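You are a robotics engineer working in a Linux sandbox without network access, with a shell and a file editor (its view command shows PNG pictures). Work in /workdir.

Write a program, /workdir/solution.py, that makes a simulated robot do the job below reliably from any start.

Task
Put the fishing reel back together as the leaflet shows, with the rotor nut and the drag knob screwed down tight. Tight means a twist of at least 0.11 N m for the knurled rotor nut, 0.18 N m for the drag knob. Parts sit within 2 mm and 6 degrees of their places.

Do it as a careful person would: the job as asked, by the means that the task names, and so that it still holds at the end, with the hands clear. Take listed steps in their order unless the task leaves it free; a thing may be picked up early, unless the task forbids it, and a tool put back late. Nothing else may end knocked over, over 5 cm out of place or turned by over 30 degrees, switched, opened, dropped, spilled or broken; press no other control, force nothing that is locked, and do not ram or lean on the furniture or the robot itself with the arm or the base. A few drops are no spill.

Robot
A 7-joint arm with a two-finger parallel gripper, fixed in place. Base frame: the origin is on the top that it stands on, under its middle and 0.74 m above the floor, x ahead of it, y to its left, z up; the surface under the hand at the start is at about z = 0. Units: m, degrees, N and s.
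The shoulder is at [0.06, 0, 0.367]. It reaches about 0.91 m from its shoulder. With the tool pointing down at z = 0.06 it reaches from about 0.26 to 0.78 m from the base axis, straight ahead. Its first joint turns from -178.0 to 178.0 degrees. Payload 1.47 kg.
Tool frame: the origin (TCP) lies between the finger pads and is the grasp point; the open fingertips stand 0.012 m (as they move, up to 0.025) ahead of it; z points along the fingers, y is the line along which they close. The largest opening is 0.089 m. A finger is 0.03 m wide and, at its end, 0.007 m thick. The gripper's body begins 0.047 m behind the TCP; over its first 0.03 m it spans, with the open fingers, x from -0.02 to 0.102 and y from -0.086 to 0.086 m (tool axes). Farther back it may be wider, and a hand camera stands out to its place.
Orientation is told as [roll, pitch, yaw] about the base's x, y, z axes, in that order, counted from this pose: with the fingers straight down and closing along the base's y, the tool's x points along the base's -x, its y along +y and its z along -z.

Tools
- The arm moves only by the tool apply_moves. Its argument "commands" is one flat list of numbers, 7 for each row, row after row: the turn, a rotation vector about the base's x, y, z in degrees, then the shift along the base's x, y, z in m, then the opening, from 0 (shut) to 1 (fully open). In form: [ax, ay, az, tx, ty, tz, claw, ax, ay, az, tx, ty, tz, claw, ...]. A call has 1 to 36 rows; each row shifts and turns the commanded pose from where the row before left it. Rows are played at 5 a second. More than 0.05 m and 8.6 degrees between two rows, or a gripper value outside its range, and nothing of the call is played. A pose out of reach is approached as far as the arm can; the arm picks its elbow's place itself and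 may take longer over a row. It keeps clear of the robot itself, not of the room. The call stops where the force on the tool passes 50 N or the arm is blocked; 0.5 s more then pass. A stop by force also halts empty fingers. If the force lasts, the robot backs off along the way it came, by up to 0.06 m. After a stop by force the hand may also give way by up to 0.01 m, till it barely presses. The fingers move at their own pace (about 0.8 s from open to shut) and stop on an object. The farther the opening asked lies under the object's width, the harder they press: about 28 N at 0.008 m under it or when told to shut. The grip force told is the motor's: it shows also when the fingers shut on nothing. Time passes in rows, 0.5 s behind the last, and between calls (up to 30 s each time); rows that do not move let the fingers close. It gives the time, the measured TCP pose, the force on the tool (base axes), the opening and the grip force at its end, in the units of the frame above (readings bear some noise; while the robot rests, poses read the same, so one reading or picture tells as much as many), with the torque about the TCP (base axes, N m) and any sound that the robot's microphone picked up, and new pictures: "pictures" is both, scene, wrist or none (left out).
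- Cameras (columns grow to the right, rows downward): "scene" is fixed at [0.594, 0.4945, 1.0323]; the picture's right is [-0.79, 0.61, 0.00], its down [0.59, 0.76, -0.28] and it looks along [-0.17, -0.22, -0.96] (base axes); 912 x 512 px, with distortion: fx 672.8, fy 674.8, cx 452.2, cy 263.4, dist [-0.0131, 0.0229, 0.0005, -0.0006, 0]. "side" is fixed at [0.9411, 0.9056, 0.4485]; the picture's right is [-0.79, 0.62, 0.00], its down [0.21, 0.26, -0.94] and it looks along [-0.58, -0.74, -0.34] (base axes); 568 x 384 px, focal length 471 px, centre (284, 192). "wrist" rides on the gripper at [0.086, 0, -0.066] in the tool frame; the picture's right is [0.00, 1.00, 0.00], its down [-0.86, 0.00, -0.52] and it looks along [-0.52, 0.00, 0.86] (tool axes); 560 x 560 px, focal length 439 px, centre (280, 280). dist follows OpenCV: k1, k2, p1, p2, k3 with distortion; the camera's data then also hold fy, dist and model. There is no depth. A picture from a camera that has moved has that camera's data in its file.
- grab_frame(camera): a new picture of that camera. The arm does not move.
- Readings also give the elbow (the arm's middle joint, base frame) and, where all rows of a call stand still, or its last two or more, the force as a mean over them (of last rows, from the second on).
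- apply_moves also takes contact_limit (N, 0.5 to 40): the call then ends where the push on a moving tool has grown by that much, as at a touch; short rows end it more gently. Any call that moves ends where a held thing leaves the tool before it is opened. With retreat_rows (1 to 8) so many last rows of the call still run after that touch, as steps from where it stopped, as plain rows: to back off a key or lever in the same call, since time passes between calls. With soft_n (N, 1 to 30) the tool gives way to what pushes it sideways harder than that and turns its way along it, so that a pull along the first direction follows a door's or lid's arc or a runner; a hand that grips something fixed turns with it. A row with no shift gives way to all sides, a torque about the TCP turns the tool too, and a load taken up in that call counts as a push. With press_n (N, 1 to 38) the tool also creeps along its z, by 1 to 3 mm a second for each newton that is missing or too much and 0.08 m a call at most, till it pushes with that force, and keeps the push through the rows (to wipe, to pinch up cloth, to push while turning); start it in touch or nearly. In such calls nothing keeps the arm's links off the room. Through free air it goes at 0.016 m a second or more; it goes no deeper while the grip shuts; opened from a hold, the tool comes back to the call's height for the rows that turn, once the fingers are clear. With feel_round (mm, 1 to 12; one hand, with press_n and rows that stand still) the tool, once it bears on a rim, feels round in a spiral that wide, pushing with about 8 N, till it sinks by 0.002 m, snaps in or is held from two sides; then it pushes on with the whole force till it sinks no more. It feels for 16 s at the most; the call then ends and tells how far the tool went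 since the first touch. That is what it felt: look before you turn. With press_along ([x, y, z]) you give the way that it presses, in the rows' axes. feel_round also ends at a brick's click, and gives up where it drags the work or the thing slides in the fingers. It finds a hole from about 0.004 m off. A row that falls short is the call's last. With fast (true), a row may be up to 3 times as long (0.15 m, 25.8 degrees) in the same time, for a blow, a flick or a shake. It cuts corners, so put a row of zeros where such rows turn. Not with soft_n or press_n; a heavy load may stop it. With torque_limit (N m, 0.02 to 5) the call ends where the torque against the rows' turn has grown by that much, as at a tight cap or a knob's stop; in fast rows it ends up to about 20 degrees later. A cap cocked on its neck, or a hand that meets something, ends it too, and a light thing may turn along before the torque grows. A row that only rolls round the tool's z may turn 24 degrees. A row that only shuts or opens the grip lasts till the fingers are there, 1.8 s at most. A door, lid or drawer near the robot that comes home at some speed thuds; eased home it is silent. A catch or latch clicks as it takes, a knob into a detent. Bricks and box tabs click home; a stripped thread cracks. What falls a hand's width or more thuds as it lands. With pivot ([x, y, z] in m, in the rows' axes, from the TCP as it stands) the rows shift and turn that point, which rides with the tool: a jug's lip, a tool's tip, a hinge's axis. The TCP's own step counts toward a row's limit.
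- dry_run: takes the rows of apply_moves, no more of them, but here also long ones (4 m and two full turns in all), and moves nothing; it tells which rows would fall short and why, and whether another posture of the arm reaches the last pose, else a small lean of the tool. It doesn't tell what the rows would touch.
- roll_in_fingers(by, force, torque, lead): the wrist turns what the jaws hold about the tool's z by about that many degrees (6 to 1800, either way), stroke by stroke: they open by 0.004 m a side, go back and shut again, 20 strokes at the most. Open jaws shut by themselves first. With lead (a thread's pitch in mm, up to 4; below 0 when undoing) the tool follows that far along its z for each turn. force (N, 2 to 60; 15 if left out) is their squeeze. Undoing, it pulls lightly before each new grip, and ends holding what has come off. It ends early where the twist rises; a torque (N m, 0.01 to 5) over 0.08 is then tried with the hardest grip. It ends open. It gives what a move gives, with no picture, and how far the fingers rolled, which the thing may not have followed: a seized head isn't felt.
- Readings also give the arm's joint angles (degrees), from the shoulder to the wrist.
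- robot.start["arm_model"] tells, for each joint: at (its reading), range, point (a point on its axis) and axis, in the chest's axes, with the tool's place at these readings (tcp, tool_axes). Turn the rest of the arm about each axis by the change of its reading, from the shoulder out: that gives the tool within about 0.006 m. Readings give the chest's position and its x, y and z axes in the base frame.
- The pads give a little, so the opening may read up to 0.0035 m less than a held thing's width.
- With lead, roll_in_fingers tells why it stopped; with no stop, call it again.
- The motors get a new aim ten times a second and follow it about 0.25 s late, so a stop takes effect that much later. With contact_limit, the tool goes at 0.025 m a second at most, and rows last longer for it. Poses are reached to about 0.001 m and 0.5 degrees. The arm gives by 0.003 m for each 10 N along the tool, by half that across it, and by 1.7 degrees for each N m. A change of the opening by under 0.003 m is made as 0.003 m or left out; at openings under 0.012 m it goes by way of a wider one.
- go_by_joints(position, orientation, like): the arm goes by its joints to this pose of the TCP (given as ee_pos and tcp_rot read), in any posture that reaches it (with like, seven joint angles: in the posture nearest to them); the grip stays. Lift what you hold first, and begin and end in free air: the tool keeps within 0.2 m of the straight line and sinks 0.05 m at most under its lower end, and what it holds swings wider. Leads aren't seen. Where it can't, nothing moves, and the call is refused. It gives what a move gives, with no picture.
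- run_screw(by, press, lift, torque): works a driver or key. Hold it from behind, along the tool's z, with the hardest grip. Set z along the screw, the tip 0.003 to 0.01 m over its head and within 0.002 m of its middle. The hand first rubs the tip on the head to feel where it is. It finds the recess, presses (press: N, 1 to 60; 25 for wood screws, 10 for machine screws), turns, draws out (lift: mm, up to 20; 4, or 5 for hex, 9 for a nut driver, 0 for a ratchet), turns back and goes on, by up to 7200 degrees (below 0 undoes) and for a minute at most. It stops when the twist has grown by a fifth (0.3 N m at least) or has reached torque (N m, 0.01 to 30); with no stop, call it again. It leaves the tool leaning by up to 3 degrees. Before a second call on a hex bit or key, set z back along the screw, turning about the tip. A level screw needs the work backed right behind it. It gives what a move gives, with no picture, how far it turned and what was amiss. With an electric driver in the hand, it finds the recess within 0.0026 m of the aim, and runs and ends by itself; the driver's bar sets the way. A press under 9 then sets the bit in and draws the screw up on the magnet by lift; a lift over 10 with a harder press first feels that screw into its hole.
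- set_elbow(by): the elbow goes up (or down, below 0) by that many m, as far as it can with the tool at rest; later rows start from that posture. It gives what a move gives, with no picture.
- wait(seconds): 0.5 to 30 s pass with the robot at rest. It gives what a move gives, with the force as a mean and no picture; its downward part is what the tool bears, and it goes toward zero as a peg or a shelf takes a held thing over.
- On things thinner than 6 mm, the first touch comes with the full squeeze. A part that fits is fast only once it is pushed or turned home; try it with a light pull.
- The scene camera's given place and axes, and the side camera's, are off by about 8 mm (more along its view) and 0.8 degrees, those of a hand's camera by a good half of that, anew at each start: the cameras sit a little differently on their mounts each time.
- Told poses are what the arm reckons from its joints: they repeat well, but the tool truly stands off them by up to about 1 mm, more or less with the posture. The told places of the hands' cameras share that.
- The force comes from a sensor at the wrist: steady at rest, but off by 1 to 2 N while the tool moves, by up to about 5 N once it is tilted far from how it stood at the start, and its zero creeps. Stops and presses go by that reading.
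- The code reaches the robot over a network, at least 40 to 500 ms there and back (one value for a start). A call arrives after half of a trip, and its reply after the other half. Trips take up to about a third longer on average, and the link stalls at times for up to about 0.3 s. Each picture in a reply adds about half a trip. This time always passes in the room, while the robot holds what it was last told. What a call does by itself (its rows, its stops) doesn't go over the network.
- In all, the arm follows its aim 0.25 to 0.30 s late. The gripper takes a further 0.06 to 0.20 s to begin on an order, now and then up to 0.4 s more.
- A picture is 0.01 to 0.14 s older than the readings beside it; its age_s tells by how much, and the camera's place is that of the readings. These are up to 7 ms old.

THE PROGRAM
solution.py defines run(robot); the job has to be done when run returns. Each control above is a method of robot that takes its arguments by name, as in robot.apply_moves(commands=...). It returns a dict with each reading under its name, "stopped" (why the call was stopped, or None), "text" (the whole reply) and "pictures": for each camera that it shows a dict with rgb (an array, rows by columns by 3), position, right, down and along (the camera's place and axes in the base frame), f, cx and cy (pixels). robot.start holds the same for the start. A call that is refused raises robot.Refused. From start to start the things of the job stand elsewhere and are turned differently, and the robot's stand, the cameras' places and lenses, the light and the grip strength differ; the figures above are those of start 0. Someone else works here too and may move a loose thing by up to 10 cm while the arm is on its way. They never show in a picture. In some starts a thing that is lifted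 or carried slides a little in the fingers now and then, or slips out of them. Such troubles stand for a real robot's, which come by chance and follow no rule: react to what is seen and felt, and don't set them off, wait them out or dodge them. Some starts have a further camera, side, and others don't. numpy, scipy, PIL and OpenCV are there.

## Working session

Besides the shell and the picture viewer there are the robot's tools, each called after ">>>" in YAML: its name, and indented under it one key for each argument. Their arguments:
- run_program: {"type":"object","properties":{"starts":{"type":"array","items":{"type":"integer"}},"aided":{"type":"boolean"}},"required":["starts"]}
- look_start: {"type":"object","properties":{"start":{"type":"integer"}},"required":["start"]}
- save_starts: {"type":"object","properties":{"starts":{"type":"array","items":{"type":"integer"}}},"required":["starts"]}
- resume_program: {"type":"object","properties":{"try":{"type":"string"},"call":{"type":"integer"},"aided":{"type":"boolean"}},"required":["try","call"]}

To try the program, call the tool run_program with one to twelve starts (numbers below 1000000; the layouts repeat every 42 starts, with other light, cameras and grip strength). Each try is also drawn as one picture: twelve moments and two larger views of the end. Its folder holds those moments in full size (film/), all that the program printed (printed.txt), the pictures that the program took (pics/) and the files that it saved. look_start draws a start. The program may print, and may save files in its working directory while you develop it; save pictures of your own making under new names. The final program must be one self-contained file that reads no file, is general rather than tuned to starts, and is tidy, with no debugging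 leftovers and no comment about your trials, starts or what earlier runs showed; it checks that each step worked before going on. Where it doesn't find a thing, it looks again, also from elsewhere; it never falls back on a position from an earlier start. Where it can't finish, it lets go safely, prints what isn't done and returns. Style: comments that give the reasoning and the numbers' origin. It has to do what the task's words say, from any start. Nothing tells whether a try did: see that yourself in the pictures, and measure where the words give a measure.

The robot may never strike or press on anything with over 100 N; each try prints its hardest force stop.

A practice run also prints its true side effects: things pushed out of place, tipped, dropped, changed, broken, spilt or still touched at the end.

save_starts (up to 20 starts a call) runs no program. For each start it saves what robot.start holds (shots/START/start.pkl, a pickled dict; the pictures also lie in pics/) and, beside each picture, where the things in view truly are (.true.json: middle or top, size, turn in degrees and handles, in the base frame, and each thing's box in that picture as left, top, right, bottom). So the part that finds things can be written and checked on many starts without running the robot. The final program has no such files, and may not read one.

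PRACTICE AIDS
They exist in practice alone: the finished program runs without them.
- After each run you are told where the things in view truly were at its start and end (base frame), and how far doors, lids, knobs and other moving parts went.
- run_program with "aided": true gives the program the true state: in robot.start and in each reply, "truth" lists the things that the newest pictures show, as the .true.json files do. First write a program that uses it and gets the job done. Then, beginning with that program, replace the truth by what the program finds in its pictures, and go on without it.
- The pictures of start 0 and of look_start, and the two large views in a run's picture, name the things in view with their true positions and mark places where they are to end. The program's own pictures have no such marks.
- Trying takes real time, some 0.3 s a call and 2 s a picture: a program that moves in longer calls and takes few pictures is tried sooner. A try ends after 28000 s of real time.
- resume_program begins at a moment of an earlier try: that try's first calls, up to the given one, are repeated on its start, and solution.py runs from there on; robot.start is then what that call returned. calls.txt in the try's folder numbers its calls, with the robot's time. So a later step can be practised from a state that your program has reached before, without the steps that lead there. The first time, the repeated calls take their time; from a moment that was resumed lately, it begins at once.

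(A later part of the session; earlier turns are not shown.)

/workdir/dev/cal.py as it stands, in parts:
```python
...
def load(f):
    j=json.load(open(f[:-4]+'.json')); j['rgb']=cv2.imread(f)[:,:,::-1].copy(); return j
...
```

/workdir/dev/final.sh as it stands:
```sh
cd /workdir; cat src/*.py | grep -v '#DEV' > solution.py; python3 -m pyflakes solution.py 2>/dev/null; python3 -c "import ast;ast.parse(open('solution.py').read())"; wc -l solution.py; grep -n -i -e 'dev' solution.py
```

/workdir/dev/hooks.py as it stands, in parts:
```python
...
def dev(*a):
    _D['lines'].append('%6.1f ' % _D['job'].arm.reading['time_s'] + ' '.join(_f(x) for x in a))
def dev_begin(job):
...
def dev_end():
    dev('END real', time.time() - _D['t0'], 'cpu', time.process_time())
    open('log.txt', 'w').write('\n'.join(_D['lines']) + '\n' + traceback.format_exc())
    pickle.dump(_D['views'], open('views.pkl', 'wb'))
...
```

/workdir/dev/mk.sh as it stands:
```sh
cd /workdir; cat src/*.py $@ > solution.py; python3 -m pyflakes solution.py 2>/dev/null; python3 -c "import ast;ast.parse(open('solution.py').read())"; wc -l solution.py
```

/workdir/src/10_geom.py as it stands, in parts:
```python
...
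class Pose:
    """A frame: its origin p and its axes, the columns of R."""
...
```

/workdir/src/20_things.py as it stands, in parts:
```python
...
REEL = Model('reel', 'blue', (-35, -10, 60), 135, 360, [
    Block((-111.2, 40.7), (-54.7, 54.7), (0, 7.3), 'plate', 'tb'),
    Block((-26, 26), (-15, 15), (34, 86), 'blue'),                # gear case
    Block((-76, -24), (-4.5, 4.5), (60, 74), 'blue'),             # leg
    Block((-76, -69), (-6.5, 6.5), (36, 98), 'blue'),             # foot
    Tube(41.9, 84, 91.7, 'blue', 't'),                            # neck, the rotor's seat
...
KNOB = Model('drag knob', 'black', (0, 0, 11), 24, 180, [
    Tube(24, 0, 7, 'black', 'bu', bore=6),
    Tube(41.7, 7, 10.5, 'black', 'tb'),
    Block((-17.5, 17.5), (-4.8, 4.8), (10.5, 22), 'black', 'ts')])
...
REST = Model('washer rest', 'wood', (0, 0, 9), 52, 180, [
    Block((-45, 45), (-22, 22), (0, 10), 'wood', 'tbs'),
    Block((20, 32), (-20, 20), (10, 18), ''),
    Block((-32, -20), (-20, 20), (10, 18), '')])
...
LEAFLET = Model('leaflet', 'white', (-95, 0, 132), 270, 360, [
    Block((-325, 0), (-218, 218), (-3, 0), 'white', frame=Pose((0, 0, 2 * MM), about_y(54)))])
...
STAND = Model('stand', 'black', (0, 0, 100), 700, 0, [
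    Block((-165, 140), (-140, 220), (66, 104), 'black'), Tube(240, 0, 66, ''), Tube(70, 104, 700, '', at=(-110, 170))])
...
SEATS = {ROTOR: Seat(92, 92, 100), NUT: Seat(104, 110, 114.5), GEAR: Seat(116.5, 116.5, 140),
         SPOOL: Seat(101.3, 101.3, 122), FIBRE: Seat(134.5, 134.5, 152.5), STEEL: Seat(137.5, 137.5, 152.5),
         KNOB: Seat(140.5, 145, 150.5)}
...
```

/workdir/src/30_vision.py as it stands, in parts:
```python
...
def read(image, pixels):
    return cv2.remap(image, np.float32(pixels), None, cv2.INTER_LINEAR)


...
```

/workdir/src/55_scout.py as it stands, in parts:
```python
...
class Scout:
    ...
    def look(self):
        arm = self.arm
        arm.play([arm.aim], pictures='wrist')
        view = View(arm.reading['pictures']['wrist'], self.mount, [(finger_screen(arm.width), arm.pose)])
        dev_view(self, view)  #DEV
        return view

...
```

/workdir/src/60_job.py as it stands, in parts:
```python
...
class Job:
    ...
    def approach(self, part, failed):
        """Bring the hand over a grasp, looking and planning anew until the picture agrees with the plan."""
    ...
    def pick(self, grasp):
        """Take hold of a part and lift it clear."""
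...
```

```bash
cd /workdir && grep -A2 '505.9 down' runs/053_start235/log.txt | cut -c150-700; sed -n 140,215p src/40_arm.py; grep -c 'met something' runs/0{33,39,40,41,46,53}*/log.txt | grep -v ':0'
```

```text
 along as the <483.0 78.0 32.3 y-182.4 lean 0.1> <483.3 77.4 25.8 y-182.4 lean 0.0> [-0.7 1.5 0.3]

r_width: 0.0508 | gripper_force: 0.0 | joint angles: [3.5, 30.9, 5.3, 134.9, -11.1, 14.5, 21.2] | elbow: [0.2551, 0.017, 0.5921] | joints allow a turn about the tool's z of: [210.0, -240.0] | chest position: [-0.0, 0.0001, 0.367] | chest axes: [[1.0, 0.0, 0.0], [0.0, 1.0, 0.0], [0.0, 0.0, 1.0]] | stopped in row 21: the force on the tool changed by as much as was asked; the commanded pose now lies on the row's line, as far along as the tool got
            tilt = np.cross(UP, R[:, 2])
            tilt *= np.arctan2(norm(tilt), R[2, 2]) / (norm(tilt) + 1e-12)
            return np.r_[tilt, heading(turn(-tilt) @ R[:, 0])]

        def at(share):
            p = self.foot + about_z(share * sweep) @ ((1 - share) * (start.p - self.foot) + share * unswept)
            now = (1 - share) * first + share * last
            return Pose(p, about_z(self.easy_yaw(p)) @ turn(now[:3]) @ about_z(now[3]) @ DOWN)

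        first, last = attitude(start), attitude(goal)
        sweep = (self.easy_yaw(goal.p) - self.easy_yaw(start.p)) * arc
        unswept, count = about_z(-sweep) @ (goal.p - self.foot), 1 + int(abs(last[3] - first[3]) // 90)
        while True:
            poses = [at(share) for share in np.linspace(0, 1, count + 1)]
            most = max(max(np.degrees(norm(rotvec_of(b.R @ a.R.T))) / turn_step, norm(b.p - a.p) / step)
                       for a, b in zip(poses, poses[1:]))
            if most <= 1:
                return poses[1:]
            count = max(count + 1, int(count * most))

    def play(self, poses, pictures=None, **options):
        """Go through these poses, one to a row. Gives why the arm stopped early, or None."""
        for first in range(0, len(poses), 36):
            path, rows = [self.aim], []
            for pose in poses[first:first + 36]:
                # The robot rounds each row, so what is rounded off goes into the next one.
                spin = np.degrees(rotvec_of(pose.R @ path[-1].R.T)).round(2)
                shift = (pose.p - path[-1].p).round(4)
                rows.append([*spin, *shift, self.opening / FULL])
                path.append(Pose(path[-1].p + shift, turn(np.radians(spin)) @ path[-1].R))
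            if pictures and first + 36 >= len(poses):
                options['pictures'] = pictures
            self.reading = self.robot.apply_moves(commands=[float(x) for row in rows for x in row], **options)
            now, stopped = self.pose, self.reading['stopped']
            self.aim = self.reached(path, now) if stopped else path[-1]
            if norm(now.p - self.aim.p) > 3 * MM or norm(rotvec_of(now.R @ self.aim.R.T)) > 0.04:
                self.aim = now
                return stopped or 'the arm fell short'
            if stopped:
                return stopped
        return None

    @staticmethod
    def reached(path, now):
        """The point of a path where a stopped call has left the commanded pose: the one nearest to the tool."""
        def step(a, b):
            return np.r_[b.p - a.p, 0.1 * rotvec_of(b.R @ a.R.T)]

        spots = []
        for a, b in zip(path, path[1:]):
            way = step(a, b)
            way *= np.clip(step(a, now) @ way / (way @ way + 1e-12), 0, 1)
            spots.append(Pose(a.p + way[:3], turn(10 * way[3:]) @ a.R))
        return min(spots, key=lambda spot: norm(step(spot, now)))

    @staticmethod
    def must(stopped):
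        """For moves that nothing should stop."""
        if stopped:
            raise Trouble(stopped)

    def move(self, goal, step=0.03, **options):
        return self.play(self.line(self.aim, goal, step), **options)

    def touch(self, goal, limit=3):
        """Move to a pose, or until the tool meets something. The last 8 mm, where that is
        expected, go at 0.008 m/s, since a hard thing met any faster gives a sharp knock."""
        way = goal.p - self.aim.p
        near = goal.shifted(-way * min(1.0, 8 * MM / (norm(way) + 1e-9)))
        return self.play(self.line(self.aim, near, 0.005) + self.line(near, goal, 0.00165), contact_limit=limit)

    def set_jaws(self, opening):
        self.opening = float(np.clip(opening, 0.0, FULL))
        return self.play([self.aim] * 2)

    def by_joints(self, tool, like):
runs/040_start208/log.txt:1
runs/053_start235/log.txt:1
```

```bash
cd /workdir && sh dev/final.sh; python3 dev/lint.py; awk 'length>120' solution.py | wc -l; grep -n -i -E 'start [0-9]|layout|trial|earlier run|TODO|debug|pickle|open\(' solution.py; sed -n 1,50p solution.py; cp solution.py dev/tidy_v2.py
```

```text
1909 solution.py
unused edges eye
unused edges eye
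unused def run
unread attrs set()
0 lines over 120; max 0
0
1402:            if wide.inside(pixels).all() and wide.tint('green', pixels[None]).mean() > 0.7 and self.in_the_open(spot):
1433:    def in_the_open(self, point):
1460:            if (score > 0.3 and gap(around, middle + 0.4 * model.radius * CROSS) > 0 and self.in_the_open(middle)
1523:        yield from ((point, 0.36) for point in along if self.in_the_open(point))
1583:        self.todo = list(SEATS)
1899:            self.todo.remove(part)
1909:        print(f'Stopped: {trouble}. Not done: {", ".join(part.name for part in job.todo)}.')
"""Puts the fishing reel back together in the leaflet's order: rotor, rotor nut, click
gear, spool, fibre washer, steel washer, drag knob. Nut and knob are screwed down tight.

The reel is found with the hand camera, which is then trued up on it. Every thing has a
small solid model that serves to find it in pictures and to plan grasps and ways round it.
Each part is measured just before it is taken, seen again in the hand over the shaft, slid
on by feel, and looked at on its seat before the next one is begun. A part that has been
moved, or has slipped out, is sought and taken again, however it lies.

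Lengths are in m unless said otherwise, angles in degrees.
"""
import functools
import heapq
import itertools

import cv2
import numpy as np
from scipy import ndimage
from scipy.spatial.transform import Rotation

MM = 1e-3
UP = np.array([0.0, 0.0, 1.0])
NOTHING = np.zeros((0, 3))
CROSS = np.array([(0, 0, 0), (1, 0, 0), (-1, 0, 0), (0, 1, 0), (0, -1, 0)])     # a point and four round it


# ------------------------------------------------------------------ frames

def turn(rotvec):
    """Rotation matrix of a rotation vector in radians."""
    return cv2.Rodrigues(np.asarray(rotvec, float))[0]


def rotvec_of(R):
    return Rotation.from_matrix(R).as_rotvec()


def about_z(degrees):
    return turn(UP * np.radians(degrees))


def about_y(degrees):
    return turn([0.0, np.radians(degrees), 0.0])


def wrap(degrees):
    return (degrees + 180.0) % 360.0 - 180.0


def heading(v):
```

>>> run_program:
  starts: [239,240,241,242,243,412,245,246,247,248,249,250]

```text
start 239: the program ran to its end; ended at 608 s after 285 calls; force stops 0; side effects: none; picture: runs/054_start239/film.png
truly, at the start (base frame, m): reel rotor middle [0.491, 0.308, 0.021], turned -162.0 degrees; click gear middle [0.381, 0.449, 0.004], turned 20.0 degrees; reel spool middle [0.257, 0.099, 0.023], turned 174.0 degrees; fiber drag washer middle [0.593, 0.426, 0.02], turned -123.0 degrees; steel drag washer middle [0.622, 0.469, 0.02], turned -123.0 degrees; knurled rotor nut middle [0.336, 0.335, 0.006], turned 101.0 degrees; drag knob middle [0.277, 0.311, 0.011], turned 161.0 degrees; leaflet middle [0.579, 0.044, 0.133], turned -149.0 degrees; washer rest middle [0.607, 0.448, 0.009], turned -123.0 degrees
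truly, at the end (base frame, m): reel rotor middle [0.375, 0.204, 0.113], turned -137.0 degrees; click gear middle [0.38, 0.197, 0.12], turned 152.0 degrees; reel spool middle [0.381, 0.197, 0.124], turned -16.0 degrees; fiber drag washer middle [0.38, 0.198, 0.136], turned 75.0 degrees; steel drag washer middle [0.38, 0.198, 0.139], turned 80.0 degrees; knurled rotor nut middle [0.381, 0.198, 0.11], turned 85.0 degrees; drag knob middle [0.381, 0.198, 0.152], turned -29.0 degrees; leaflet middle [0.579, 0.044, 0.133], turned -149.0 degrees; washer rest middle [0.607, 0.447, 0.009], turned -123.0 degrees

start 240: the program ran to its end; ended at 753 s after 310 calls; force stops 0; side effects: none; picture: runs/054_start240/film.png
truly, at the start (base frame, m): reel rotor middle [0.013, 0.702, 0.021], turned 66.0 degrees; click gear middle [0.114, 0.45, 0.004], turned 84.0 degrees; reel spool middle [0.014, 0.388, 0.023], turned -151.0 degrees; fiber drag washer middle [0.264, 0.316, 0.02], turned 133.0 degrees; steel drag washer middle [0.299, 0.278, 0.02], turned 133.0 degrees; knurled rotor nut middle [0.245, 0.497, 0.006], turned 112.0 degrees; drag knob middle [0.221, 0.729, 0.011], turned 102.0 degrees; leaflet middle [-0.177, 0.503, 0.133], turned 98.0 degrees
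truly, at the end (base frame, m): reel rotor middle [0.116, 0.547, 0.113], turned 97.0 degrees; click gear middle [0.109, 0.546, 0.12], turned -78.0 degrees; reel spool middle [0.109, 0.546, 0.124], turned 2.0 degrees; fiber drag washer middle [0.109, 0.545, 0.136], turned -49.0 degrees; steel drag washer middle [0.109, 0.545, 0.139], turned -29.0 degrees; knurled rotor nut middle [0.108, 0.546, 0.11], turned 119.0 degrees; drag knob middle [0.108, 0.546, 0.152], turned -54.0 degrees; leaflet middle [-0.177, 0.503, 0.133], turned 98.0 degrees; washer rest middle [0.282, 0.297, 0.009], turned 133.0 degrees
Trying again: the fingers missed the rotor.

start 241: the program ran to its end; ended at 779 s after 305 calls; force stops 0; side effects: none; picture: runs/054_start241/film.png
truly, at the start (base frame, m): reel rotor middle [0.502, 0.105, 0.021], turned 48.0 degrees; click gear middle [0.349, 0.201, 0.004], turned 77.0 degrees; reel spool middle [0.643, 0.426, 0.023], turned 110.0 degrees; fiber drag washer middle [0.326, 0.13, 0.02], turned 68.0 degrees; steel drag washer middle [0.306, 0.082, 0.02], turned 68.0 degrees; knurled rotor nut middle [0.603, 0.333, 0.006], turned -107.0 degrees; drag knob middle [0.556, 0.199, 0.011], turned 165.0 degrees; washer rest middle [0.316, 0.106, 0.009], turned 68.0 degrees
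truly, at the end (base frame, m): reel rotor middle [0.445, 0.269, 0.113], turned 48.0 degrees; click gear middle [0.438, 0.274, 0.12], turned -92.0 degrees; reel spool middle [0.438, 0.274, 0.124], turned -76.0 degrees; fiber drag washer middle [0.438, 0.274, 0.136], turned -102.0 degrees; steel drag washer middle [0.438, 0.274, 0.139], turned -102.0 degrees; knurled rotor nut middle [0.438, 0.274, 0.11], turned -103.0 degrees; drag knob middle [0.438, 0.274, 0.152], turned 5.0 degrees; washer rest middle [0.316, 0.106, 0.009], turned 68.0 degrees; leaflet middle [0.298, 0.538, 0.133], turned 65.0 degrees
Trying again: stopped in row 7: the held thing left the tool; the commanded pose is now the measured one.

start 242: the program ran to its end; ended at 630 s after 294 calls; force stops 0; side effects: none; picture: runs/054_start242/film.png
truly, at the start (base frame, m): reel rotor middle [0.633, -0.286, 0.021], turned -16.0 degrees; click gear middle [0.578, -0.099, 0.004], turned 8.0 degrees; reel spool middle [0.173, -0.264, 0.023], turned 131.0 degrees; fiber drag washer middle [0.666, -0.129, 0.02], turned -173.0 degrees; steel drag washer middle [0.718, -0.123, 0.02], turned -173.0 degrees; knurled rotor nut middle [0.564, -0.224, 0.006], turned 105.0 degrees; drag knob middle [0.416, -0.063, 0.011], turned -12.0 degrees
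truly, at the end (base frame, m): reel rotor middle [0.467, -0.171, 0.113], turned 170.0 degrees; click gear middle [0.466, -0.179, 0.12], turned 160.0 degrees; reel spool middle [0.466, -0.179, 0.124], turned -19.0 degrees; fiber drag washer middle [0.465, -0.18, 0.136], turned 23.0 degrees; steel drag washer middle [0.466, -0.179, 0.139], turned 29.0 degrees; knurled rotor nut middle [0.466, -0.18, 0.11], turned 110.0 degrees; drag knob middle [0.466, -0.18, 0.152], turned 173.0 degrees; washer rest middle [0.692, -0.126, 0.009], turned -173.0 degrees; leaflet middle [0.383, -0.487, 0.133], turned 171.0 degrees

start 243: the program ran to its end; ended at 837 s after 333 calls; force stops 0; side effects: none; picture: runs/054_start243/film.png
truly, at the start (base frame, m): reel rotor middle [0.309, 0.598, 0.021], turned 41.0 degrees; click gear middle [0.182, 0.253, 0.004], turned -77.0 degrees; reel spool middle [0.149, 0.635, 0.023], turned 48.0 degrees; fiber drag washer middle [0.249, 0.299, 0.02], turned 91.0 degrees; steel drag washer middle [0.25, 0.247, 0.02], turned 91.0 degrees; knurled rotor nut middle [0.232, 0.368, 0.006], turned -87.0 degrees; drag knob middle [0.092, 0.773, 0.011], turned -165.0 degrees; leaflet middle [-0.143, 0.544, 0.133], turned 92.0 degrees
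truly, at the end (base frame, m): reel rotor middle [0.187, 0.504, 0.113], turned 94.0 degrees; click gear middle [0.178, 0.502, 0.12], turned 99.0 degrees; reel spool middle [0.178, 0.503, 0.124], turned -146.0 degrees; fiber drag washer middle [0.178, 0.502, 0.136], turned -59.0 degrees; steel drag washer middle [0.178, 0.503, 0.139], turned -61.0 degrees; knurled rotor nut middle [0.178, 0.502, 0.11], turned -69.0 degrees; drag knob middle [0.178, 0.502, 0.152], turned 7.0 degrees; washer rest middle [0.25, 0.273, 0.009], turned 91.0 degrees; leaflet middle [-0.143, 0.544, 0.133], turned 92.0 degrees
Trying again: the fingers met something on the way down.
Trying again: stopped in row 15: the held thing left the tool; the commanded pose is now the measured one.
Trying again: stopped in row 6: the held thing left the tool; the commanded pose is now the measured one.

start 412: the program ran to its end; ended at 820 s after 354 calls; force stops 0; side effects: none; picture: runs/054_start412/film.png
truly, at the start (base frame, m): reel rotor middle [0.308, 0.443, 0.021], turned -163.0 degrees; click gear middle [0.522, 0.256, 0.004], turned 82.0 degrees; reel spool middle [0.125, 0.284, 0.023], turned 87.0 degrees; fiber drag washer middle [0.567, 0.451, 0.02], turned -167.0 degrees; steel drag washer middle [0.617, 0.463, 0.02], turned -167.0 degrees; knurled rotor nut middle [0.165, 0.206, 0.006], turned 54.0 degrees; drag knob middle [0.377, 0.114, 0.011], turned -51.0 degrees; leaflet middle [0.473, -0.05, 0.133], turned -128.0 degrees
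truly, at the end (base frame, m): reel rotor middle [0.344, 0.279, 0.113], turned -135.0 degrees; click gear middle [0.35, 0.273, 0.12], turned -103.0 degrees; reel spool middle [0.35, 0.273, 0.124], turned -148.0 degrees; fiber drag washer middle [0.35, 0.273, 0.136], turned -45.0 degrees; steel drag washer middle [0.35, 0.273, 0.139], turned -46.0 degrees; knurled rotor nut middle [0.35, 0.273, 0.11], turned 99.0 degrees; drag knob middle [0.35, 0.273, 0.152], turned 119.0 degrees; leaflet middle [0.473, -0.05, 0.133], turned -128.0 degrees; washer rest middle [0.592, 0.457, 0.009], turned -167.0 degrees
Trying again: stopped in row 6: the held thing left the tool; the commanded pose is now the measured one.
Trying again: the steel washer does not go on the shaft.
Trying again: stopped in row 6: the held thing left the tool; the commanded pose is now the measured one.

start 245: the program ran to its end; ended at 789 s after 327 calls; force stops 0; side effects: none; picture: runs/054_start245/film.png
truly, at the start (base frame, m): reel rotor middle [0.508, -0.416, 0.021], turned 128.0 degrees; click gear middle [0.146, -0.166, 0.004], turned -165.0 degrees; reel spool middle [0.292, -0.447, 0.023], turned 140.0 degrees; fiber drag washer middle [0.263, -0.292, 0.02], turned -55.0 degrees; steel drag washer middle [0.234, -0.249, 0.02], turned -55.0 degrees; knurled rotor nut middle [0.219, -0.361, 0.006], turned 133.0 degrees; drag knob middle [0.612, -0.427, 0.011], turned 64.0 degrees; washer rest middle [0.249, -0.27, 0.009], turned -55.0 degrees; leaflet middle [0.527, -0.022, 0.133], turned -30.0 degrees
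truly, at the end (base frame, m): reel rotor middle [0.388, -0.35, 0.113], turned -30.0 degrees; click gear middle [0.391, -0.342, 0.12], turned 4.0 degrees; reel spool middle [0.391, -0.343, 0.124], turned -61.0 degrees; fiber drag washer middle [0.391, -0.342, 0.136], turned 45.0 degrees; steel drag washer middle [0.391, -0.342, 0.139], turned 46.0 degrees; knurled rotor nut middle [0.391, -0.342, 0.11], turned -8.0 degrees; drag knob middle [0.391, -0.342, 0.152], turned -105.0 degrees; washer rest middle [0.249, -0.27, 0.009], turned -55.0 degrees; leaflet middle [0.527, -0.022, 0.133], turned -30.0 degrees
Trying again: the rotor nut has slipped out.
Trying again: stopped in row 6: the held thing left the tool; the commanded pose is now the measured one.

start 246: the program ran to its end; ended at 787 s after 343 calls; force stops 0; side effects: none; picture: runs/054_start246/film.png
truly, at the start (base frame, m): reel rotor middle [0.783, 0.053, 0.021], turned 52.0 degrees; click gear middle [0.593, 0.117, 0.004], turned 126.0 degrees; reel spool middle [0.663, -0.183, 0.023], turned -145.0 degrees; fiber drag washer middle [0.761, -0.126, 0.02], turned 146.0 degrees; steel drag washer middle [0.804, -0.155, 0.02], turned 146.0 degrees; knurled rotor nut middle [0.278, -0.088, 0.006], turned -43.0 degrees; drag knob middle [0.295, 0.137, 0.011], turned -46.0 degrees; leaflet middle [0.393, -0.366, 0.133], turned 168.0 degrees
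truly, at the end (base frame, m): reel rotor middle [0.494, -0.053, 0.113], turned 173.0 degrees; click gear middle [0.493, -0.061, 0.12], turned -93.0 degrees; reel spool middle [0.493, -0.061, 0.124], turned 18.0 degrees; fiber drag washer middle [0.493, -0.06, 0.136], turned -100.0 degrees; steel drag washer middle [0.494, -0.061, 0.139], turned -103.0 degrees; knurled rotor nut middle [0.494, -0.061, 0.11], turned -29.0 degrees; drag knob middle [0.494, -0.061, 0.152], turned 113.0 degrees; leaflet middle [0.393, -0.366, 0.133], turned 168.0 degrees; washer rest middle [0.781, -0.14, 0.009], turned 146.0 degrees
Trying again: stopped in row 6: the held thing left the tool; the commanded pose is now the measured one.
Trying again: the fingers missed the rotor.
Trying again: stopped in row 5: the held thing left the tool; the commanded pose is now the measured one.

start 247: the program ran to its end; ended at 797 s after 343 calls; force stops 0; side effects: none; picture: runs/054_start247/film.png
truly, at the start (base frame, m): reel rotor middle [0.525, 0.213, 0.021], turned -142.0 degrees; click gear middle [0.294, 0.175, 0.004], turned 160.0 degrees; reel spool middle [0.561, 0.427, 0.023], turned -133.0 degrees; fiber drag washer middle [0.373, 0.105, 0.02], turned 25.0 degrees; steel drag washer middle [0.325, 0.083, 0.02], turned 25.0 degrees; knurled rotor nut middle [0.502, 0.08, 0.006], turned -49.0 degrees; drag knob middle [0.658, 0.536, 0.011], turned 114.0 degrees
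truly, at the end (base frame, m): reel rotor middle [0.449, 0.283, 0.113], turned 58.0 degrees; click gear middle [0.442, 0.286, 0.12], turned 50.0 degrees; reel spool middle [0.442, 0.286, 0.124], turned 28.0 degrees; fiber drag washer middle [0.443, 0.287, 0.136], turned -91.0 degrees; steel drag washer middle [0.442, 0.286, 0.139], turned -96.0 degrees; knurled rotor nut middle [0.442, 0.287, 0.11], turned -26.0 degrees; drag knob middle [0.442, 0.287, 0.152], turned -48.0 degrees; leaflet middle [0.197, 0.426, 0.133], turned 45.0 degrees; washer rest middle [0.349, 0.094, 0.009], turned 25.0 degrees
Trying again: the fingers missed the rotor nut.
Trying again: stopped in row 15: the held thing left the tool; the commanded pose is now the measured one.
Trying again: stopped in row 13: the held thing left the tool; the commanded pose is now the measured one.

start 248: the program ran to its end; ended at 671 s after 297 calls; force stops 0; side effects: none; picture: runs/054_start248/film.png
truly, at the start (base frame, m): reel rotor middle [0.693, 0.269, 0.021], turned 134.0 degrees; click gear middle [0.636, 0.104, 0.004], turned -169.0 degrees; reel spool middle [0.214, 0.144, 0.023], turned 89.0 degrees; fiber drag washer middle [0.823, 0.121, 0.02], turned 161.0 degrees; steel drag washer middle [0.872, 0.104, 0.02], turned 161.0 degrees; knurled rotor nut middle [0.466, 0.291, 0.006], turned -167.0 degrees; drag knob middle [0.339, 0.225, 0.011], turned -169.0 degrees; leaflet middle [0.451, -0.188, 0.133], turned 175.0 degrees
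truly, at the end (base frame, m): reel rotor middle [0.497, 0.124, 0.113], turned -176.0 degrees; click gear middle [0.498, 0.115, 0.12], turned -4.0 degrees; reel spool middle [0.498, 0.115, 0.124], turned -141.0 degrees; fiber drag washer middle [0.498, 0.115, 0.136], turned -65.0 degrees; steel drag washer middle [0.498, 0.115, 0.139], turned -73.0 degrees; knurled rotor nut middle [0.498, 0.115, 0.11], turned 175.0 degrees; drag knob middle [0.498, 0.115, 0.152], turned 4.0 degrees; leaflet middle [0.451, -0.188, 0.133], turned 175.0 degrees; washer rest middle [0.846, 0.113, 0.009], turned 160.0 degrees

start 249: the program ran to its end; ended at 666 s after 303 calls; force stops 0; side effects: none; picture: runs/054_start249/film.png
truly, at the start (base frame, m): reel rotor middle [0.577, -0.282, 0.021], turned -176.0 degrees; click gear middle [0.419, -0.329, 0.004], turned 71.0 degrees; reel spool middle [0.706, -0.156, 0.023], turned -157.0 degrees; fiber drag washer middle [0.224, -0.242, 0.02], turned -21.0 degrees; steel drag washer middle [0.175, -0.224, 0.02], turned -21.0 degrees; knurled rotor nut middle [0.476, -0.354, 0.006], turned -35.0 degrees; drag knob middle [0.701, -0.269, 0.011], turned -106.0 degrees; washer rest middle [0.2, -0.233, 0.009], turned -21.0 degrees
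truly, at the end (base frame, m): reel rotor middle [0.501, -0.173, 0.113], turned 2.0 degrees; click gear middle [0.501, -0.164, 0.12], turned -125.0 degrees; reel spool middle [0.501, -0.165, 0.124], turned -24.0 degrees; fiber drag washer middle [0.501, -0.165, 0.136], turned -171.0 degrees; steel drag washer middle [0.501, -0.165, 0.139], turned -171.0 degrees; knurled rotor nut middle [0.501, -0.165, 0.11], turned -18.0 degrees; drag knob middle [0.501, -0.165, 0.152], turned 91.0 degrees; leaflet middle [0.579, 0.179, 0.133], turned 1.0 degrees; washer rest middle [0.2, -0.233, 0.009], turned -21.0 degrees

start 250: the program ran to its end; ended at 1400 s after 452 calls; force stops 0; side effects: none; picture: runs/054_start250/film.png
truly, at the start (base frame, m): reel rotor middle [0.45, 0.439, 0.021], turned -21.0 degrees; click gear middle [0.565, 0.173, 0.004], turned 141.0 degrees; reel spool middle [0.287, 0.405, 0.023], turned 37.0 degrees; fiber drag washer middle [0.608, 0.461, 0.02], turned -128.0 degrees; steel drag washer middle [0.64, 0.502, 0.02], turned -128.0 degrees; knurled rotor nut middle [0.259, 0.086, 0.006], turned 89.0 degrees; drag knob middle [0.275, 0.183, 0.011], turned -143.0 degrees
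truly, at the end (base frame, m): reel rotor middle [0.364, 0.27, 0.113], turned -148.0 degrees; click gear middle [0.368, 0.263, 0.12], turned -74.0 degrees; reel spool middle [0.368, 0.263, 0.124], turned 134.0 degrees; fiber drag washer middle [0.368, 0.264, 0.136], turned 51.0 degrees; steel drag washer middle [0.368, 0.263, 0.139], turned 49.0 degrees; knurled rotor nut middle [0.368, 0.263, 0.11], turned 104.0 degrees; drag knob middle [0.368, 0.263, 0.152], turned 60.0 degrees; leaflet middle [0.685, 0.091, 0.133], turned -136.0 degrees; washer rest middle [0.623, 0.481, 0.009], turned -127.0 degrees
Trying again: the fingers missed the rotor.
Trying again: stopped in row 10: the held thing left the tool; the commanded pose is now the measured one.
```

```bash
cd /workdir && ls runs/054_start250; head -5 runs/054_start250/calls.txt | cut -c1-250; python3 - <<'E'
import re
L=open('runs/054_start250/calls.txt').read().split('\n')
for l in L[::8]: print(l[:170])
E
```

```text
calls.txt
film
film.png
pics
printed.txt
solution.py
1 2.6 s go_by_joints
2 3.6 s apply_moves
3 6.1 s apply_moves
4 7.1 s apply_moves
5 11.4 s apply_moves
1 2.6 s go_by_joints
9 22.1 s apply_moves
17 57.7 s apply_moves
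25 86.7 s apply_moves
33 116.4 s apply_moves
41 146.4 s apply_moves
49 166.1 s apply_moves
57 183.2 s apply_moves
65 203.8 s apply_moves
73 222.5 s apply_moves
81 242.4 s apply_moves
89 261.8 s apply_moves
97 279.1 s apply_moves
105 294.4 s apply_moves
113 313.0 s apply_moves
121 334.4 s apply_moves
129 355.4 s apply_moves
137 377.7 s apply_moves
145 395.4 s apply_moves
153 421.1 s apply_moves
161 434.2 s go_by_joints
169 451.2 s apply_moves
177 499.2 s apply_moves
185 525.8 s apply_moves
193 571.2 s apply_moves
201 600.2 s apply_moves
209 641.1 s apply_moves
217 663.1 s apply_moves
225 709.0 s apply_moves
233 736.1 s apply_moves
241 784.5 s apply_moves
249 808.8 s apply_moves
257 860.0 s apply_moves
265 882.7 s apply_moves
273 938.2 s apply_moves
281 966.5 s apply_moves
289 1011.5 s apply_moves
297 1041.0 s apply_moves
305 1090.1 s apply_moves
313 1124.1 s apply_moves
321 1155.6 s apply_moves
329 1168.4 s apply_moves
337 1184.2 s apply_moves
345 1201.5 s apply_moves
353 1219.2 s apply_moves
361 1235.9 s apply_moves
369 1253.3 s apply_moves
377 1275.0 s apply_moves
385 1284.2 s apply_moves
393 1296.9 s apply_moves
401 1310.4 s apply_moves
409 1323.7 s apply_moves
417 1337.1 s apply_moves
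425 1350.3 s apply_moves
433 1364.9 s apply_moves
441 1379.3 s apply_moves
449 1395.2 s apply_moves
```

View /workdir/runs/054_start250/film.png

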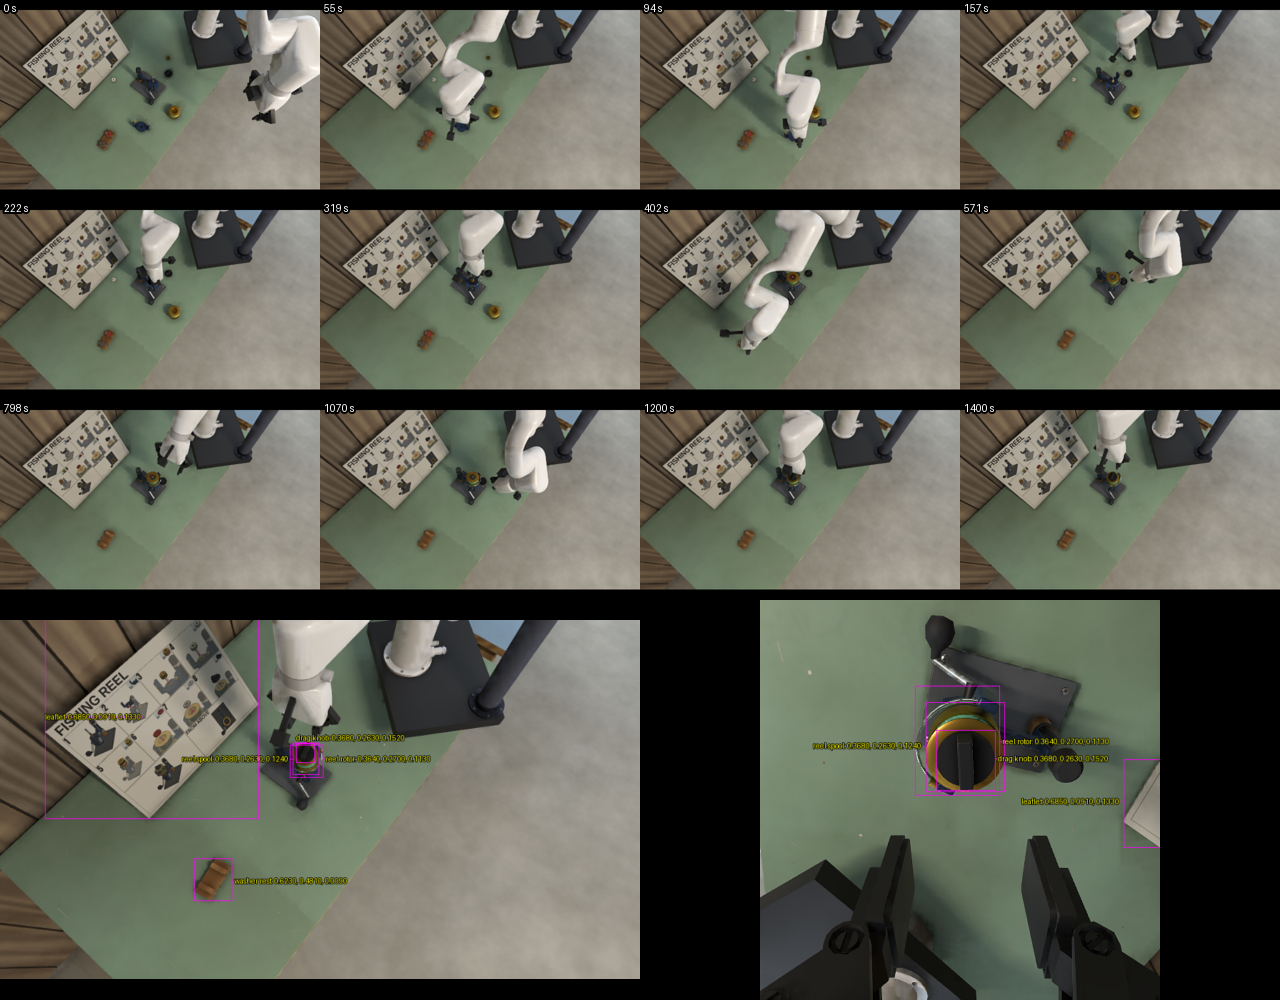

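```bash
cd /workdir && python3 - <<'E'
import glob,cv2,numpy as np
fs=[f for f in sorted(glob.glob('runs/054_start250/pics/*_wrist.png')) if 165<int(f.split('/')[-1][:3])<325]
print(len(fs),[f.split('/')[-1][:3] for f in fs])
sel=fs[:10]+fs[-5:]
ims=[]
for f in sel:
    im=cv2.resize(cv2.imread(f),(330,330),interpolation=cv2.INTER_AREA); im=(255*(im/255)**0.7).astype(np.uint8); cv2.putText(im,f.split('/')[-1][:3],(5,20),0,0.6,(0,255,255),2); ims.append(im)
cv2.imwrite('dev/m.png',np.vstack([np.hstack(ims[i:i+5]) for i in range(0,15,5)]))
E
```

```text
27 ['172', '177', '180', '186', '192', '196', '205', '207', '210', '223', '225', '229', '238', '240', '245', '257', '259', '264', '275', '277', '282', '291', '293', '297', '310', '312', '315']
```

View /workdir/dev/m.png

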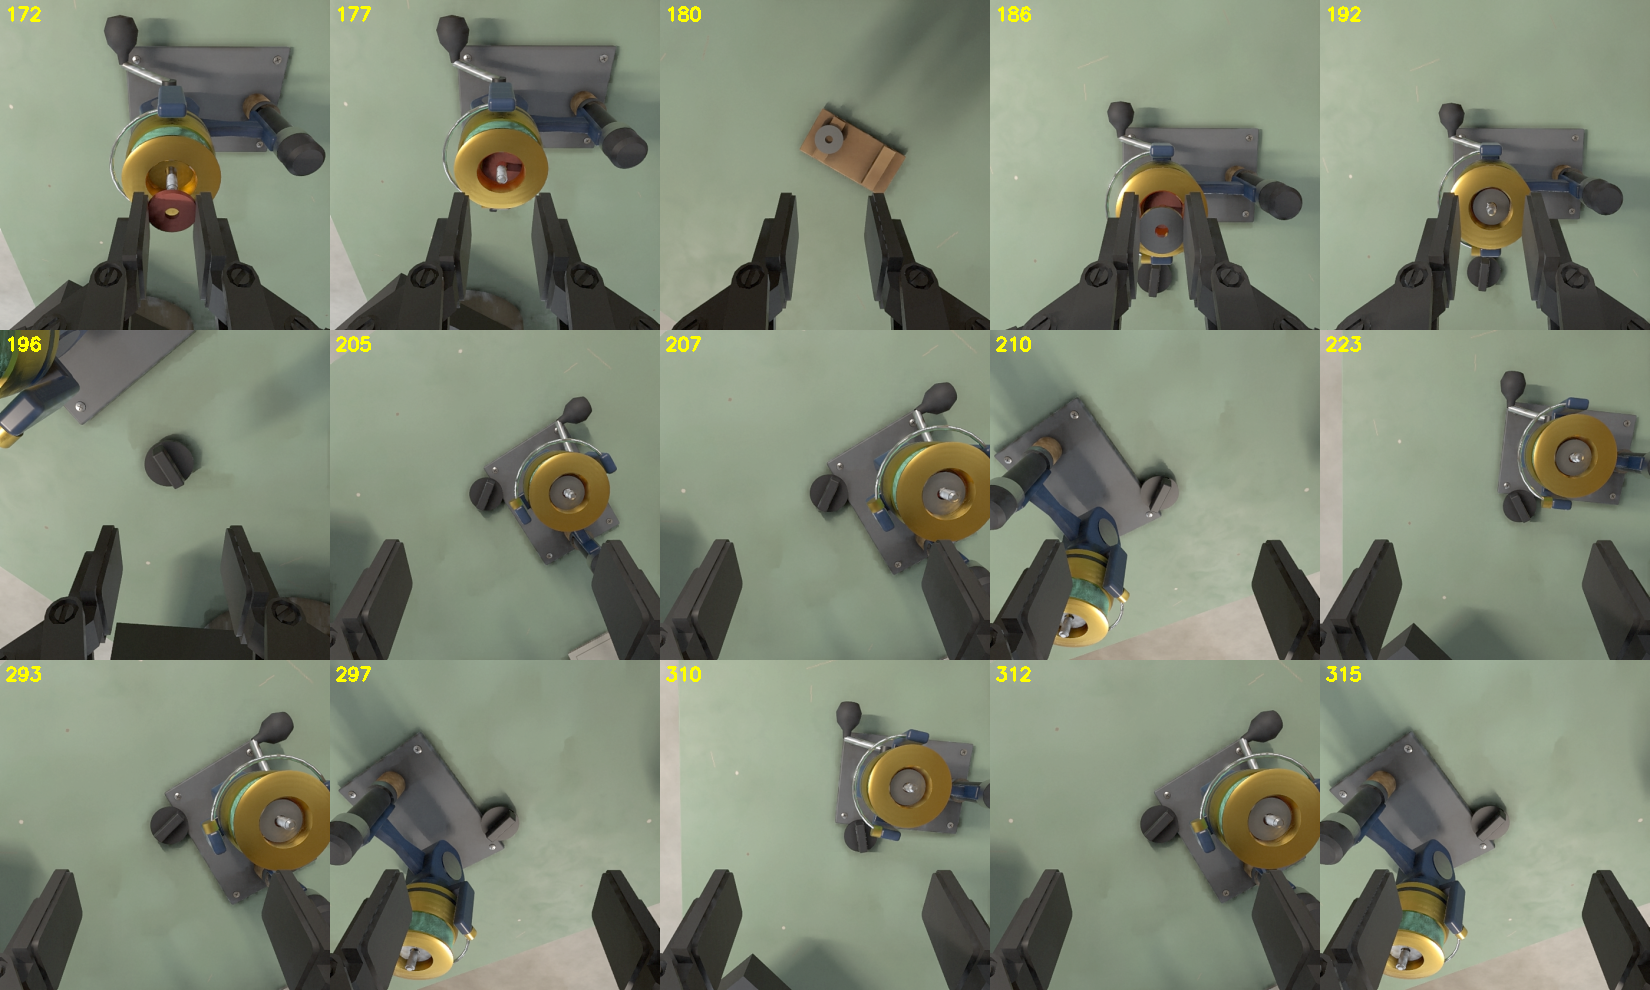

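```bash
cd /workdir && sh dev/mk.sh dev/hooks.py; cat dev/state.py | head -40
```

```text
1975 solution.py
# usage: state.py RUN TIME  -> prints code that restores the scout's knowledge at that time
import sys,pickle
V=pickle.load(open(f'/workdir/runs/{sys.argv[1]}/views.pkl','rb')); t=float(sys.argv[2])
v=([x for x in V if x['t']>=t] or V[-1:])[0]
P=lambda p:f'Pose({p[0].tolist()},{p[1].tolist()})'
print(f'''
def restore(robot):
    job=Job(robot); dev_begin(job); s=job.scout; s.mount={P(v['mount'])}
    M={{m.name:m for m in (STAND,REEL,LEAFLET,REST,*SEATS)}}
    s.places.update({{{', '.join(f'M[{k!r}]:{P(p)}' for k,p in v['places'].items())}}})
    s.loose[:]=[m for m in s.loose if m not in s.places or s.places[m].p[2]<0.08]
    a=job.arm; a.opening=a.width-0.012 if a.reading['gripper_force']>10 else a.width
    return job
def run(robot):
    job=restore(robot)
    try: test(job,job.arm,job.scout,robot)
    except Trouble as t: dev('TROUBLE',str(t))
    finally: dev_end()
''')
```

>>> run_program:
  starts: [250,243]
  aided: true

```text
start 250: the program ran to its end; ended at 740 s after 321 calls; force stops 0; side effects: none; picture: runs/055_start250/film.png
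truly, at the start (base frame, m): reel rotor middle [0.45, 0.439, 0.021], turned -21.0 degrees; click gear middle [0.565, 0.173, 0.004], turned 141.0 degrees; reel spool middle [0.287, 0.405, 0.023], turned 37.0 degrees; fiber drag washer middle [0.608, 0.461, 0.02], turned -128.0 degrees; steel drag washer middle [0.64, 0.502, 0.02], turned -128.0 degrees; knurled rotor nut middle [0.259, 0.086, 0.006], turned 89.0 degrees; drag knob middle [0.275, 0.183, 0.011], turned -143.0 degrees
truly, at the end (base frame, m): reel rotor middle [0.362, 0.269, 0.113], turned -137.0 degrees; click gear middle [0.368, 0.264, 0.12], turned -29.0 degrees; reel spool middle [0.368, 0.263, 0.124], turned 172.0 degrees; fiber drag washer middle [0.369, 0.264, 0.136], turned 96.0 degrees; steel drag washer middle [0.369, 0.263, 0.139], turned 90.0 degrees; knurled rotor nut middle [0.368, 0.263, 0.11], turned -34.0 degrees; drag knob middle [0.368, 0.263, 0.152], turned 89.0 degrees; leaflet middle [0.685, 0.091, 0.133], turned -136.0 degrees; washer rest middle [0.624, 0.482, 0.009], turned -128.0 degrees
Trying again: the fingers missed the rotor nut.
Trying again: stopped in row 8: the held thing left the tool; the commanded pose is now the measured one.

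start 243: the program ran to its end; ended at 799 s after 329 calls; force stops 0; side effects: none; picture: runs/055_start243/film.png
truly, at the start (base frame, m): reel rotor middle [0.309, 0.598, 0.021], turned 41.0 degrees; click gear middle [0.182, 0.253, 0.004], turned -77.0 degrees; reel spool middle [0.149, 0.635, 0.023], turned 48.0 degrees; fiber drag washer middle [0.249, 0.299, 0.02], turned 91.0 degrees; steel drag washer middle [0.25, 0.247, 0.02], turned 91.0 degrees; knurled rotor nut middle [0.232, 0.368, 0.006], turned -87.0 degrees; drag knob middle [0.092, 0.773, 0.011], turned -165.0 degrees; leaflet middle [-0.143, 0.544, 0.133], turned 92.0 degrees
truly, at the end (base frame, m): reel rotor middle [0.187, 0.503, 0.113], turned 94.0 degrees; click gear middle [0.178, 0.502, 0.12], turned 72.0 degrees; reel spool middle [0.178, 0.502, 0.124], turned -151.0 degrees; fiber drag washer middle [0.179, 0.503, 0.136], turned -55.0 degrees; steel drag washer middle [0.178, 0.502, 0.139], turned -60.0 degrees; knurled rotor nut middle [0.178, 0.502, 0.11], turned -100.0 degrees; drag knob middle [0.178, 0.502, 0.152], turned 22.0 degrees; washer rest middle [0.25, 0.273, 0.009], turned 91.0 degrees; leaflet middle [-0.143, 0.544, 0.133], turned 92.0 degrees
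Trying again: stopped in row 8: the held thing left the tool; the commanded pose is now the measured one.
Trying again: the fingers missed the click gear.
```

```bash
cd /workdir && python3 - <<'E'
import pickle,numpy as np
R=pickle.load(open('dev/reels.pkl','rb')); R[27]=(0,47.5)
T={227:-169,228:166,229:-42,230:8,231:86,232:-124,233:15,234:175,235:14,236:-136,237:137,238:165,239:-137,240:97,241:48,242:170,243:94,412:-135,245:-30,246:173,247:58,248:-176,249:2,250:-148}
print({s:round(float((t-R[s%42][1]-90+180)%360-180),1) for s,t in T.items()})
E
sed -n 196,330p runs/054_start250/calls.txt | awk '{printf "%s:%s:%s ", $1,$2,substr($4,1,2)}'; echo
python3 - <<'E'
import pickle
V=pickle.load(open('/workdir/runs/055_start250/views.pkl','rb')); v=V[-1]
P=lambda p:f'Pose({p[0].tolist()},{p[1].tolist()})'
open('/workdir/dev/lab6.py','w').write(f'''
def run(robot):
    job=Job(robot); dev_begin(job); s=job.scout; s.mount={P(v['mount'])}
    M={{m.name:m for m in (STAND,REEL,LEAFLET,REST,*SEATS)}}
    s.places.update({{{', '.join(f'M[{k!r}]:{P(p)}' for k,p in v['places'].items() if k!='drag knob')}}})
    s.standing[:]=[REST]; s.spots=[np.array([.3,.42,0]),np.array([.45,.42,0])]
    a=job.arm; a.opening=a.width
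    play=a.play
    def logged(*x,**k):
        r=play(*x,**k); dev('   play',len(x[0]),list(k),a.pose,a.reading['force'],a.width,(r or '')[:60])
        for t in a.reading.get('truth') or []:
            if isinstance(t,dict) and t.get('name') in('drag knob','reel rotor') and 'pictures' in k: dev('      TRUE',t['name'],t.get('centre'),t.get('yaw'),t.get('foot_top_z'))
        return r
    a.play=logged
    try:
        job.last_seen=[np.array([.33,.23,0])]
        failed=[]
        grasp=job.approach(KNOB,failed); job.pick(grasp); s.look()
    except Trouble as t: dev('TROUBLE',str(t))
    finally: dev_end()
''')
E
sh dev/mk.sh dev/hooks.py dev/lab6.py
```

```text
{227: -1.5, 228: 1.0, 229: 1.5, 230: 3.5, 231: 0.0, 232: -2.5, 233: -1.5, 234: 1.0, 235: 3.0, 236: 3.0, 237: -0.5, 238: -4.0, 239: -0.5, 240: -1.0, 241: -1.0, 242: -0.5, 243: 1.5, 412: 4.0, 245: 1.5, 246: -3.0, 247: 2.0, 248: 0.0, 249: 2.0, 250: -11.5}
196:579.1:ap 197:582.9:ap 198:584.6:go 199:588.8:ap 200:589.9:ap 201:600.2:ap 202:601.1:ap 203:604.8:ap 204:606.6:go 205:613.2:ap 206:614.1:ap 207:633.9:ap 208:635.1:ap 209:641.1:ap 210:642.9:ap 211:645.9:ap 212:651.4:ap 213:653.0:ap 214:654.5:ap 215:656.9:ap 216:662.2:ap 217:663.1:ap 218:672.1:ap 219:673.1:ap 220:676.7:ap 221:678.2:go 222:684.8:ap 223:685.8:ap 224:707.9:ap 225:709.0:ap 226:715.0:ap 227:716.5:ap 228:719.2:ap 229:724.8:ap 230:726.4:ap 231:728.7:ap 232:735.1:ap 233:736.1:ap 234:744.9:ap 235:745.8:ap 236:749.5:ap 237:750.9:go 238:757.5:ap 239:758.5:ap 240:783.4:ap 241:784.5:ap 242:787.1:ap 243:788.6:ap 244:792.4:ap 245:793.9:go 246:798.2:ap 247:799.1:ap 248:807.9:ap 249:808.8:ap 250:812.5:ap 251:814.2:go 252:820.8:ap 253:821.8:ap 254:851.5:ap 255:852.6:ap 256:858.8:ap 257:860.0:ap 258:862.8:ap 259:868.5:ap 260:870.1:ap 261:872.5:ap 262:876.3:ap 263:877.8:go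 264:881.7:ap 265:882.7:ap 266:892.0:ap 267:893.0:ap 268:900.9:ap 269:901.8:ap 270:929.1:ap 271:930.3:ap 272:936.2:ap 273:938.2:ap 274:941.0:ap 275:946.6:ap 276:948.2:ap 277:950.6:ap 278:956.1:ap 279:957.0:ap 280:965.5:ap 281:966.5:ap 282:970.2:ap 283:971.9:go 284:978.4:ap 285:979.4:ap 286:1006.5:ap 287:1007.7:ap 288:1010.2:ap 289:1011.5:ap 290:1018.1:ap 291:1019.1:ap 292:1027.7:ap 293:1028.7:ap 294:1032.3:ap 295:1033.5:go 296:1040.0:ap 297:1041.0:ap 298:1069.7:ap 299:1070.8:ap 300:1076.8:ap 301:1078.7:ap 302:1081.4:ap 303:1087.0:ap 304:1088.6:ap 305:1090.1:ap 306:1092.5:ap 307:1096.5:ap 308:1098.1:go 309:1102.0:ap 310:1102.9:ap 311:1115.7:ap 312:1116.6:ap 313:1124.1:ap 314:1125.0:ap 315:1137.5:ap 316:1138.5:ap 317:1139.5:ap 318:1145.1:ap 319:1146.7:ap 320:1148.9:ap 321:1155.6:ap 322:1156.6:ap 323:1159.0:ap 324:1160.8:ap 325:1162.2:ap 326:1163.5:ap 327:1164.5:ap 328:1166.9:ap 329:1168.4:ap 330:1169.4:ap 
1995 solution.py
```

>>> resume_program:
  try: "054_start250"
  call: 205
  aided: true

```text
start 250: the program ran to its end; ended at 1021 s after 93 calls; force stops 0; side effects: reel knob is still touched; picture: runs/056_start250/film.png
truly, at the start (base frame, m): reel rotor middle [0.45, 0.439, 0.021], turned -21.0 degrees; click gear middle [0.565, 0.173, 0.004], turned 141.0 degrees; reel spool middle [0.287, 0.405, 0.023], turned 37.0 degrees; fiber drag washer middle [0.608, 0.461, 0.02], turned -128.0 degrees; steel drag washer middle [0.64, 0.502, 0.02], turned -128.0 degrees; knurled rotor nut middle [0.259, 0.086, 0.006], turned 89.0 degrees; drag knob middle [0.275, 0.183, 0.011], turned -143.0 degrees
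truly, at the end (base frame, m): reel rotor middle [0.363, 0.269, 0.113], turned -138.0 degrees; click gear middle [0.368, 0.263, 0.121], turned 155.0 degrees; reel spool middle [0.369, 0.263, 0.124], turned 20.0 degrees; fiber drag washer middle [0.369, 0.263, 0.136], turned -64.0 degrees; steel drag washer middle [0.368, 0.263, 0.139], turned -66.0 degrees; knurled rotor nut middle [0.368, 0.263, 0.11], turned 103.0 degrees; drag knob middle [0.294, 0.218, 0.069], turned 66.0 degrees; leaflet middle [0.685, 0.091, 0.133], turned -136.0 degrees; washer rest middle [0.623, 0.481, 0.009], turned -127.0 degrees
```

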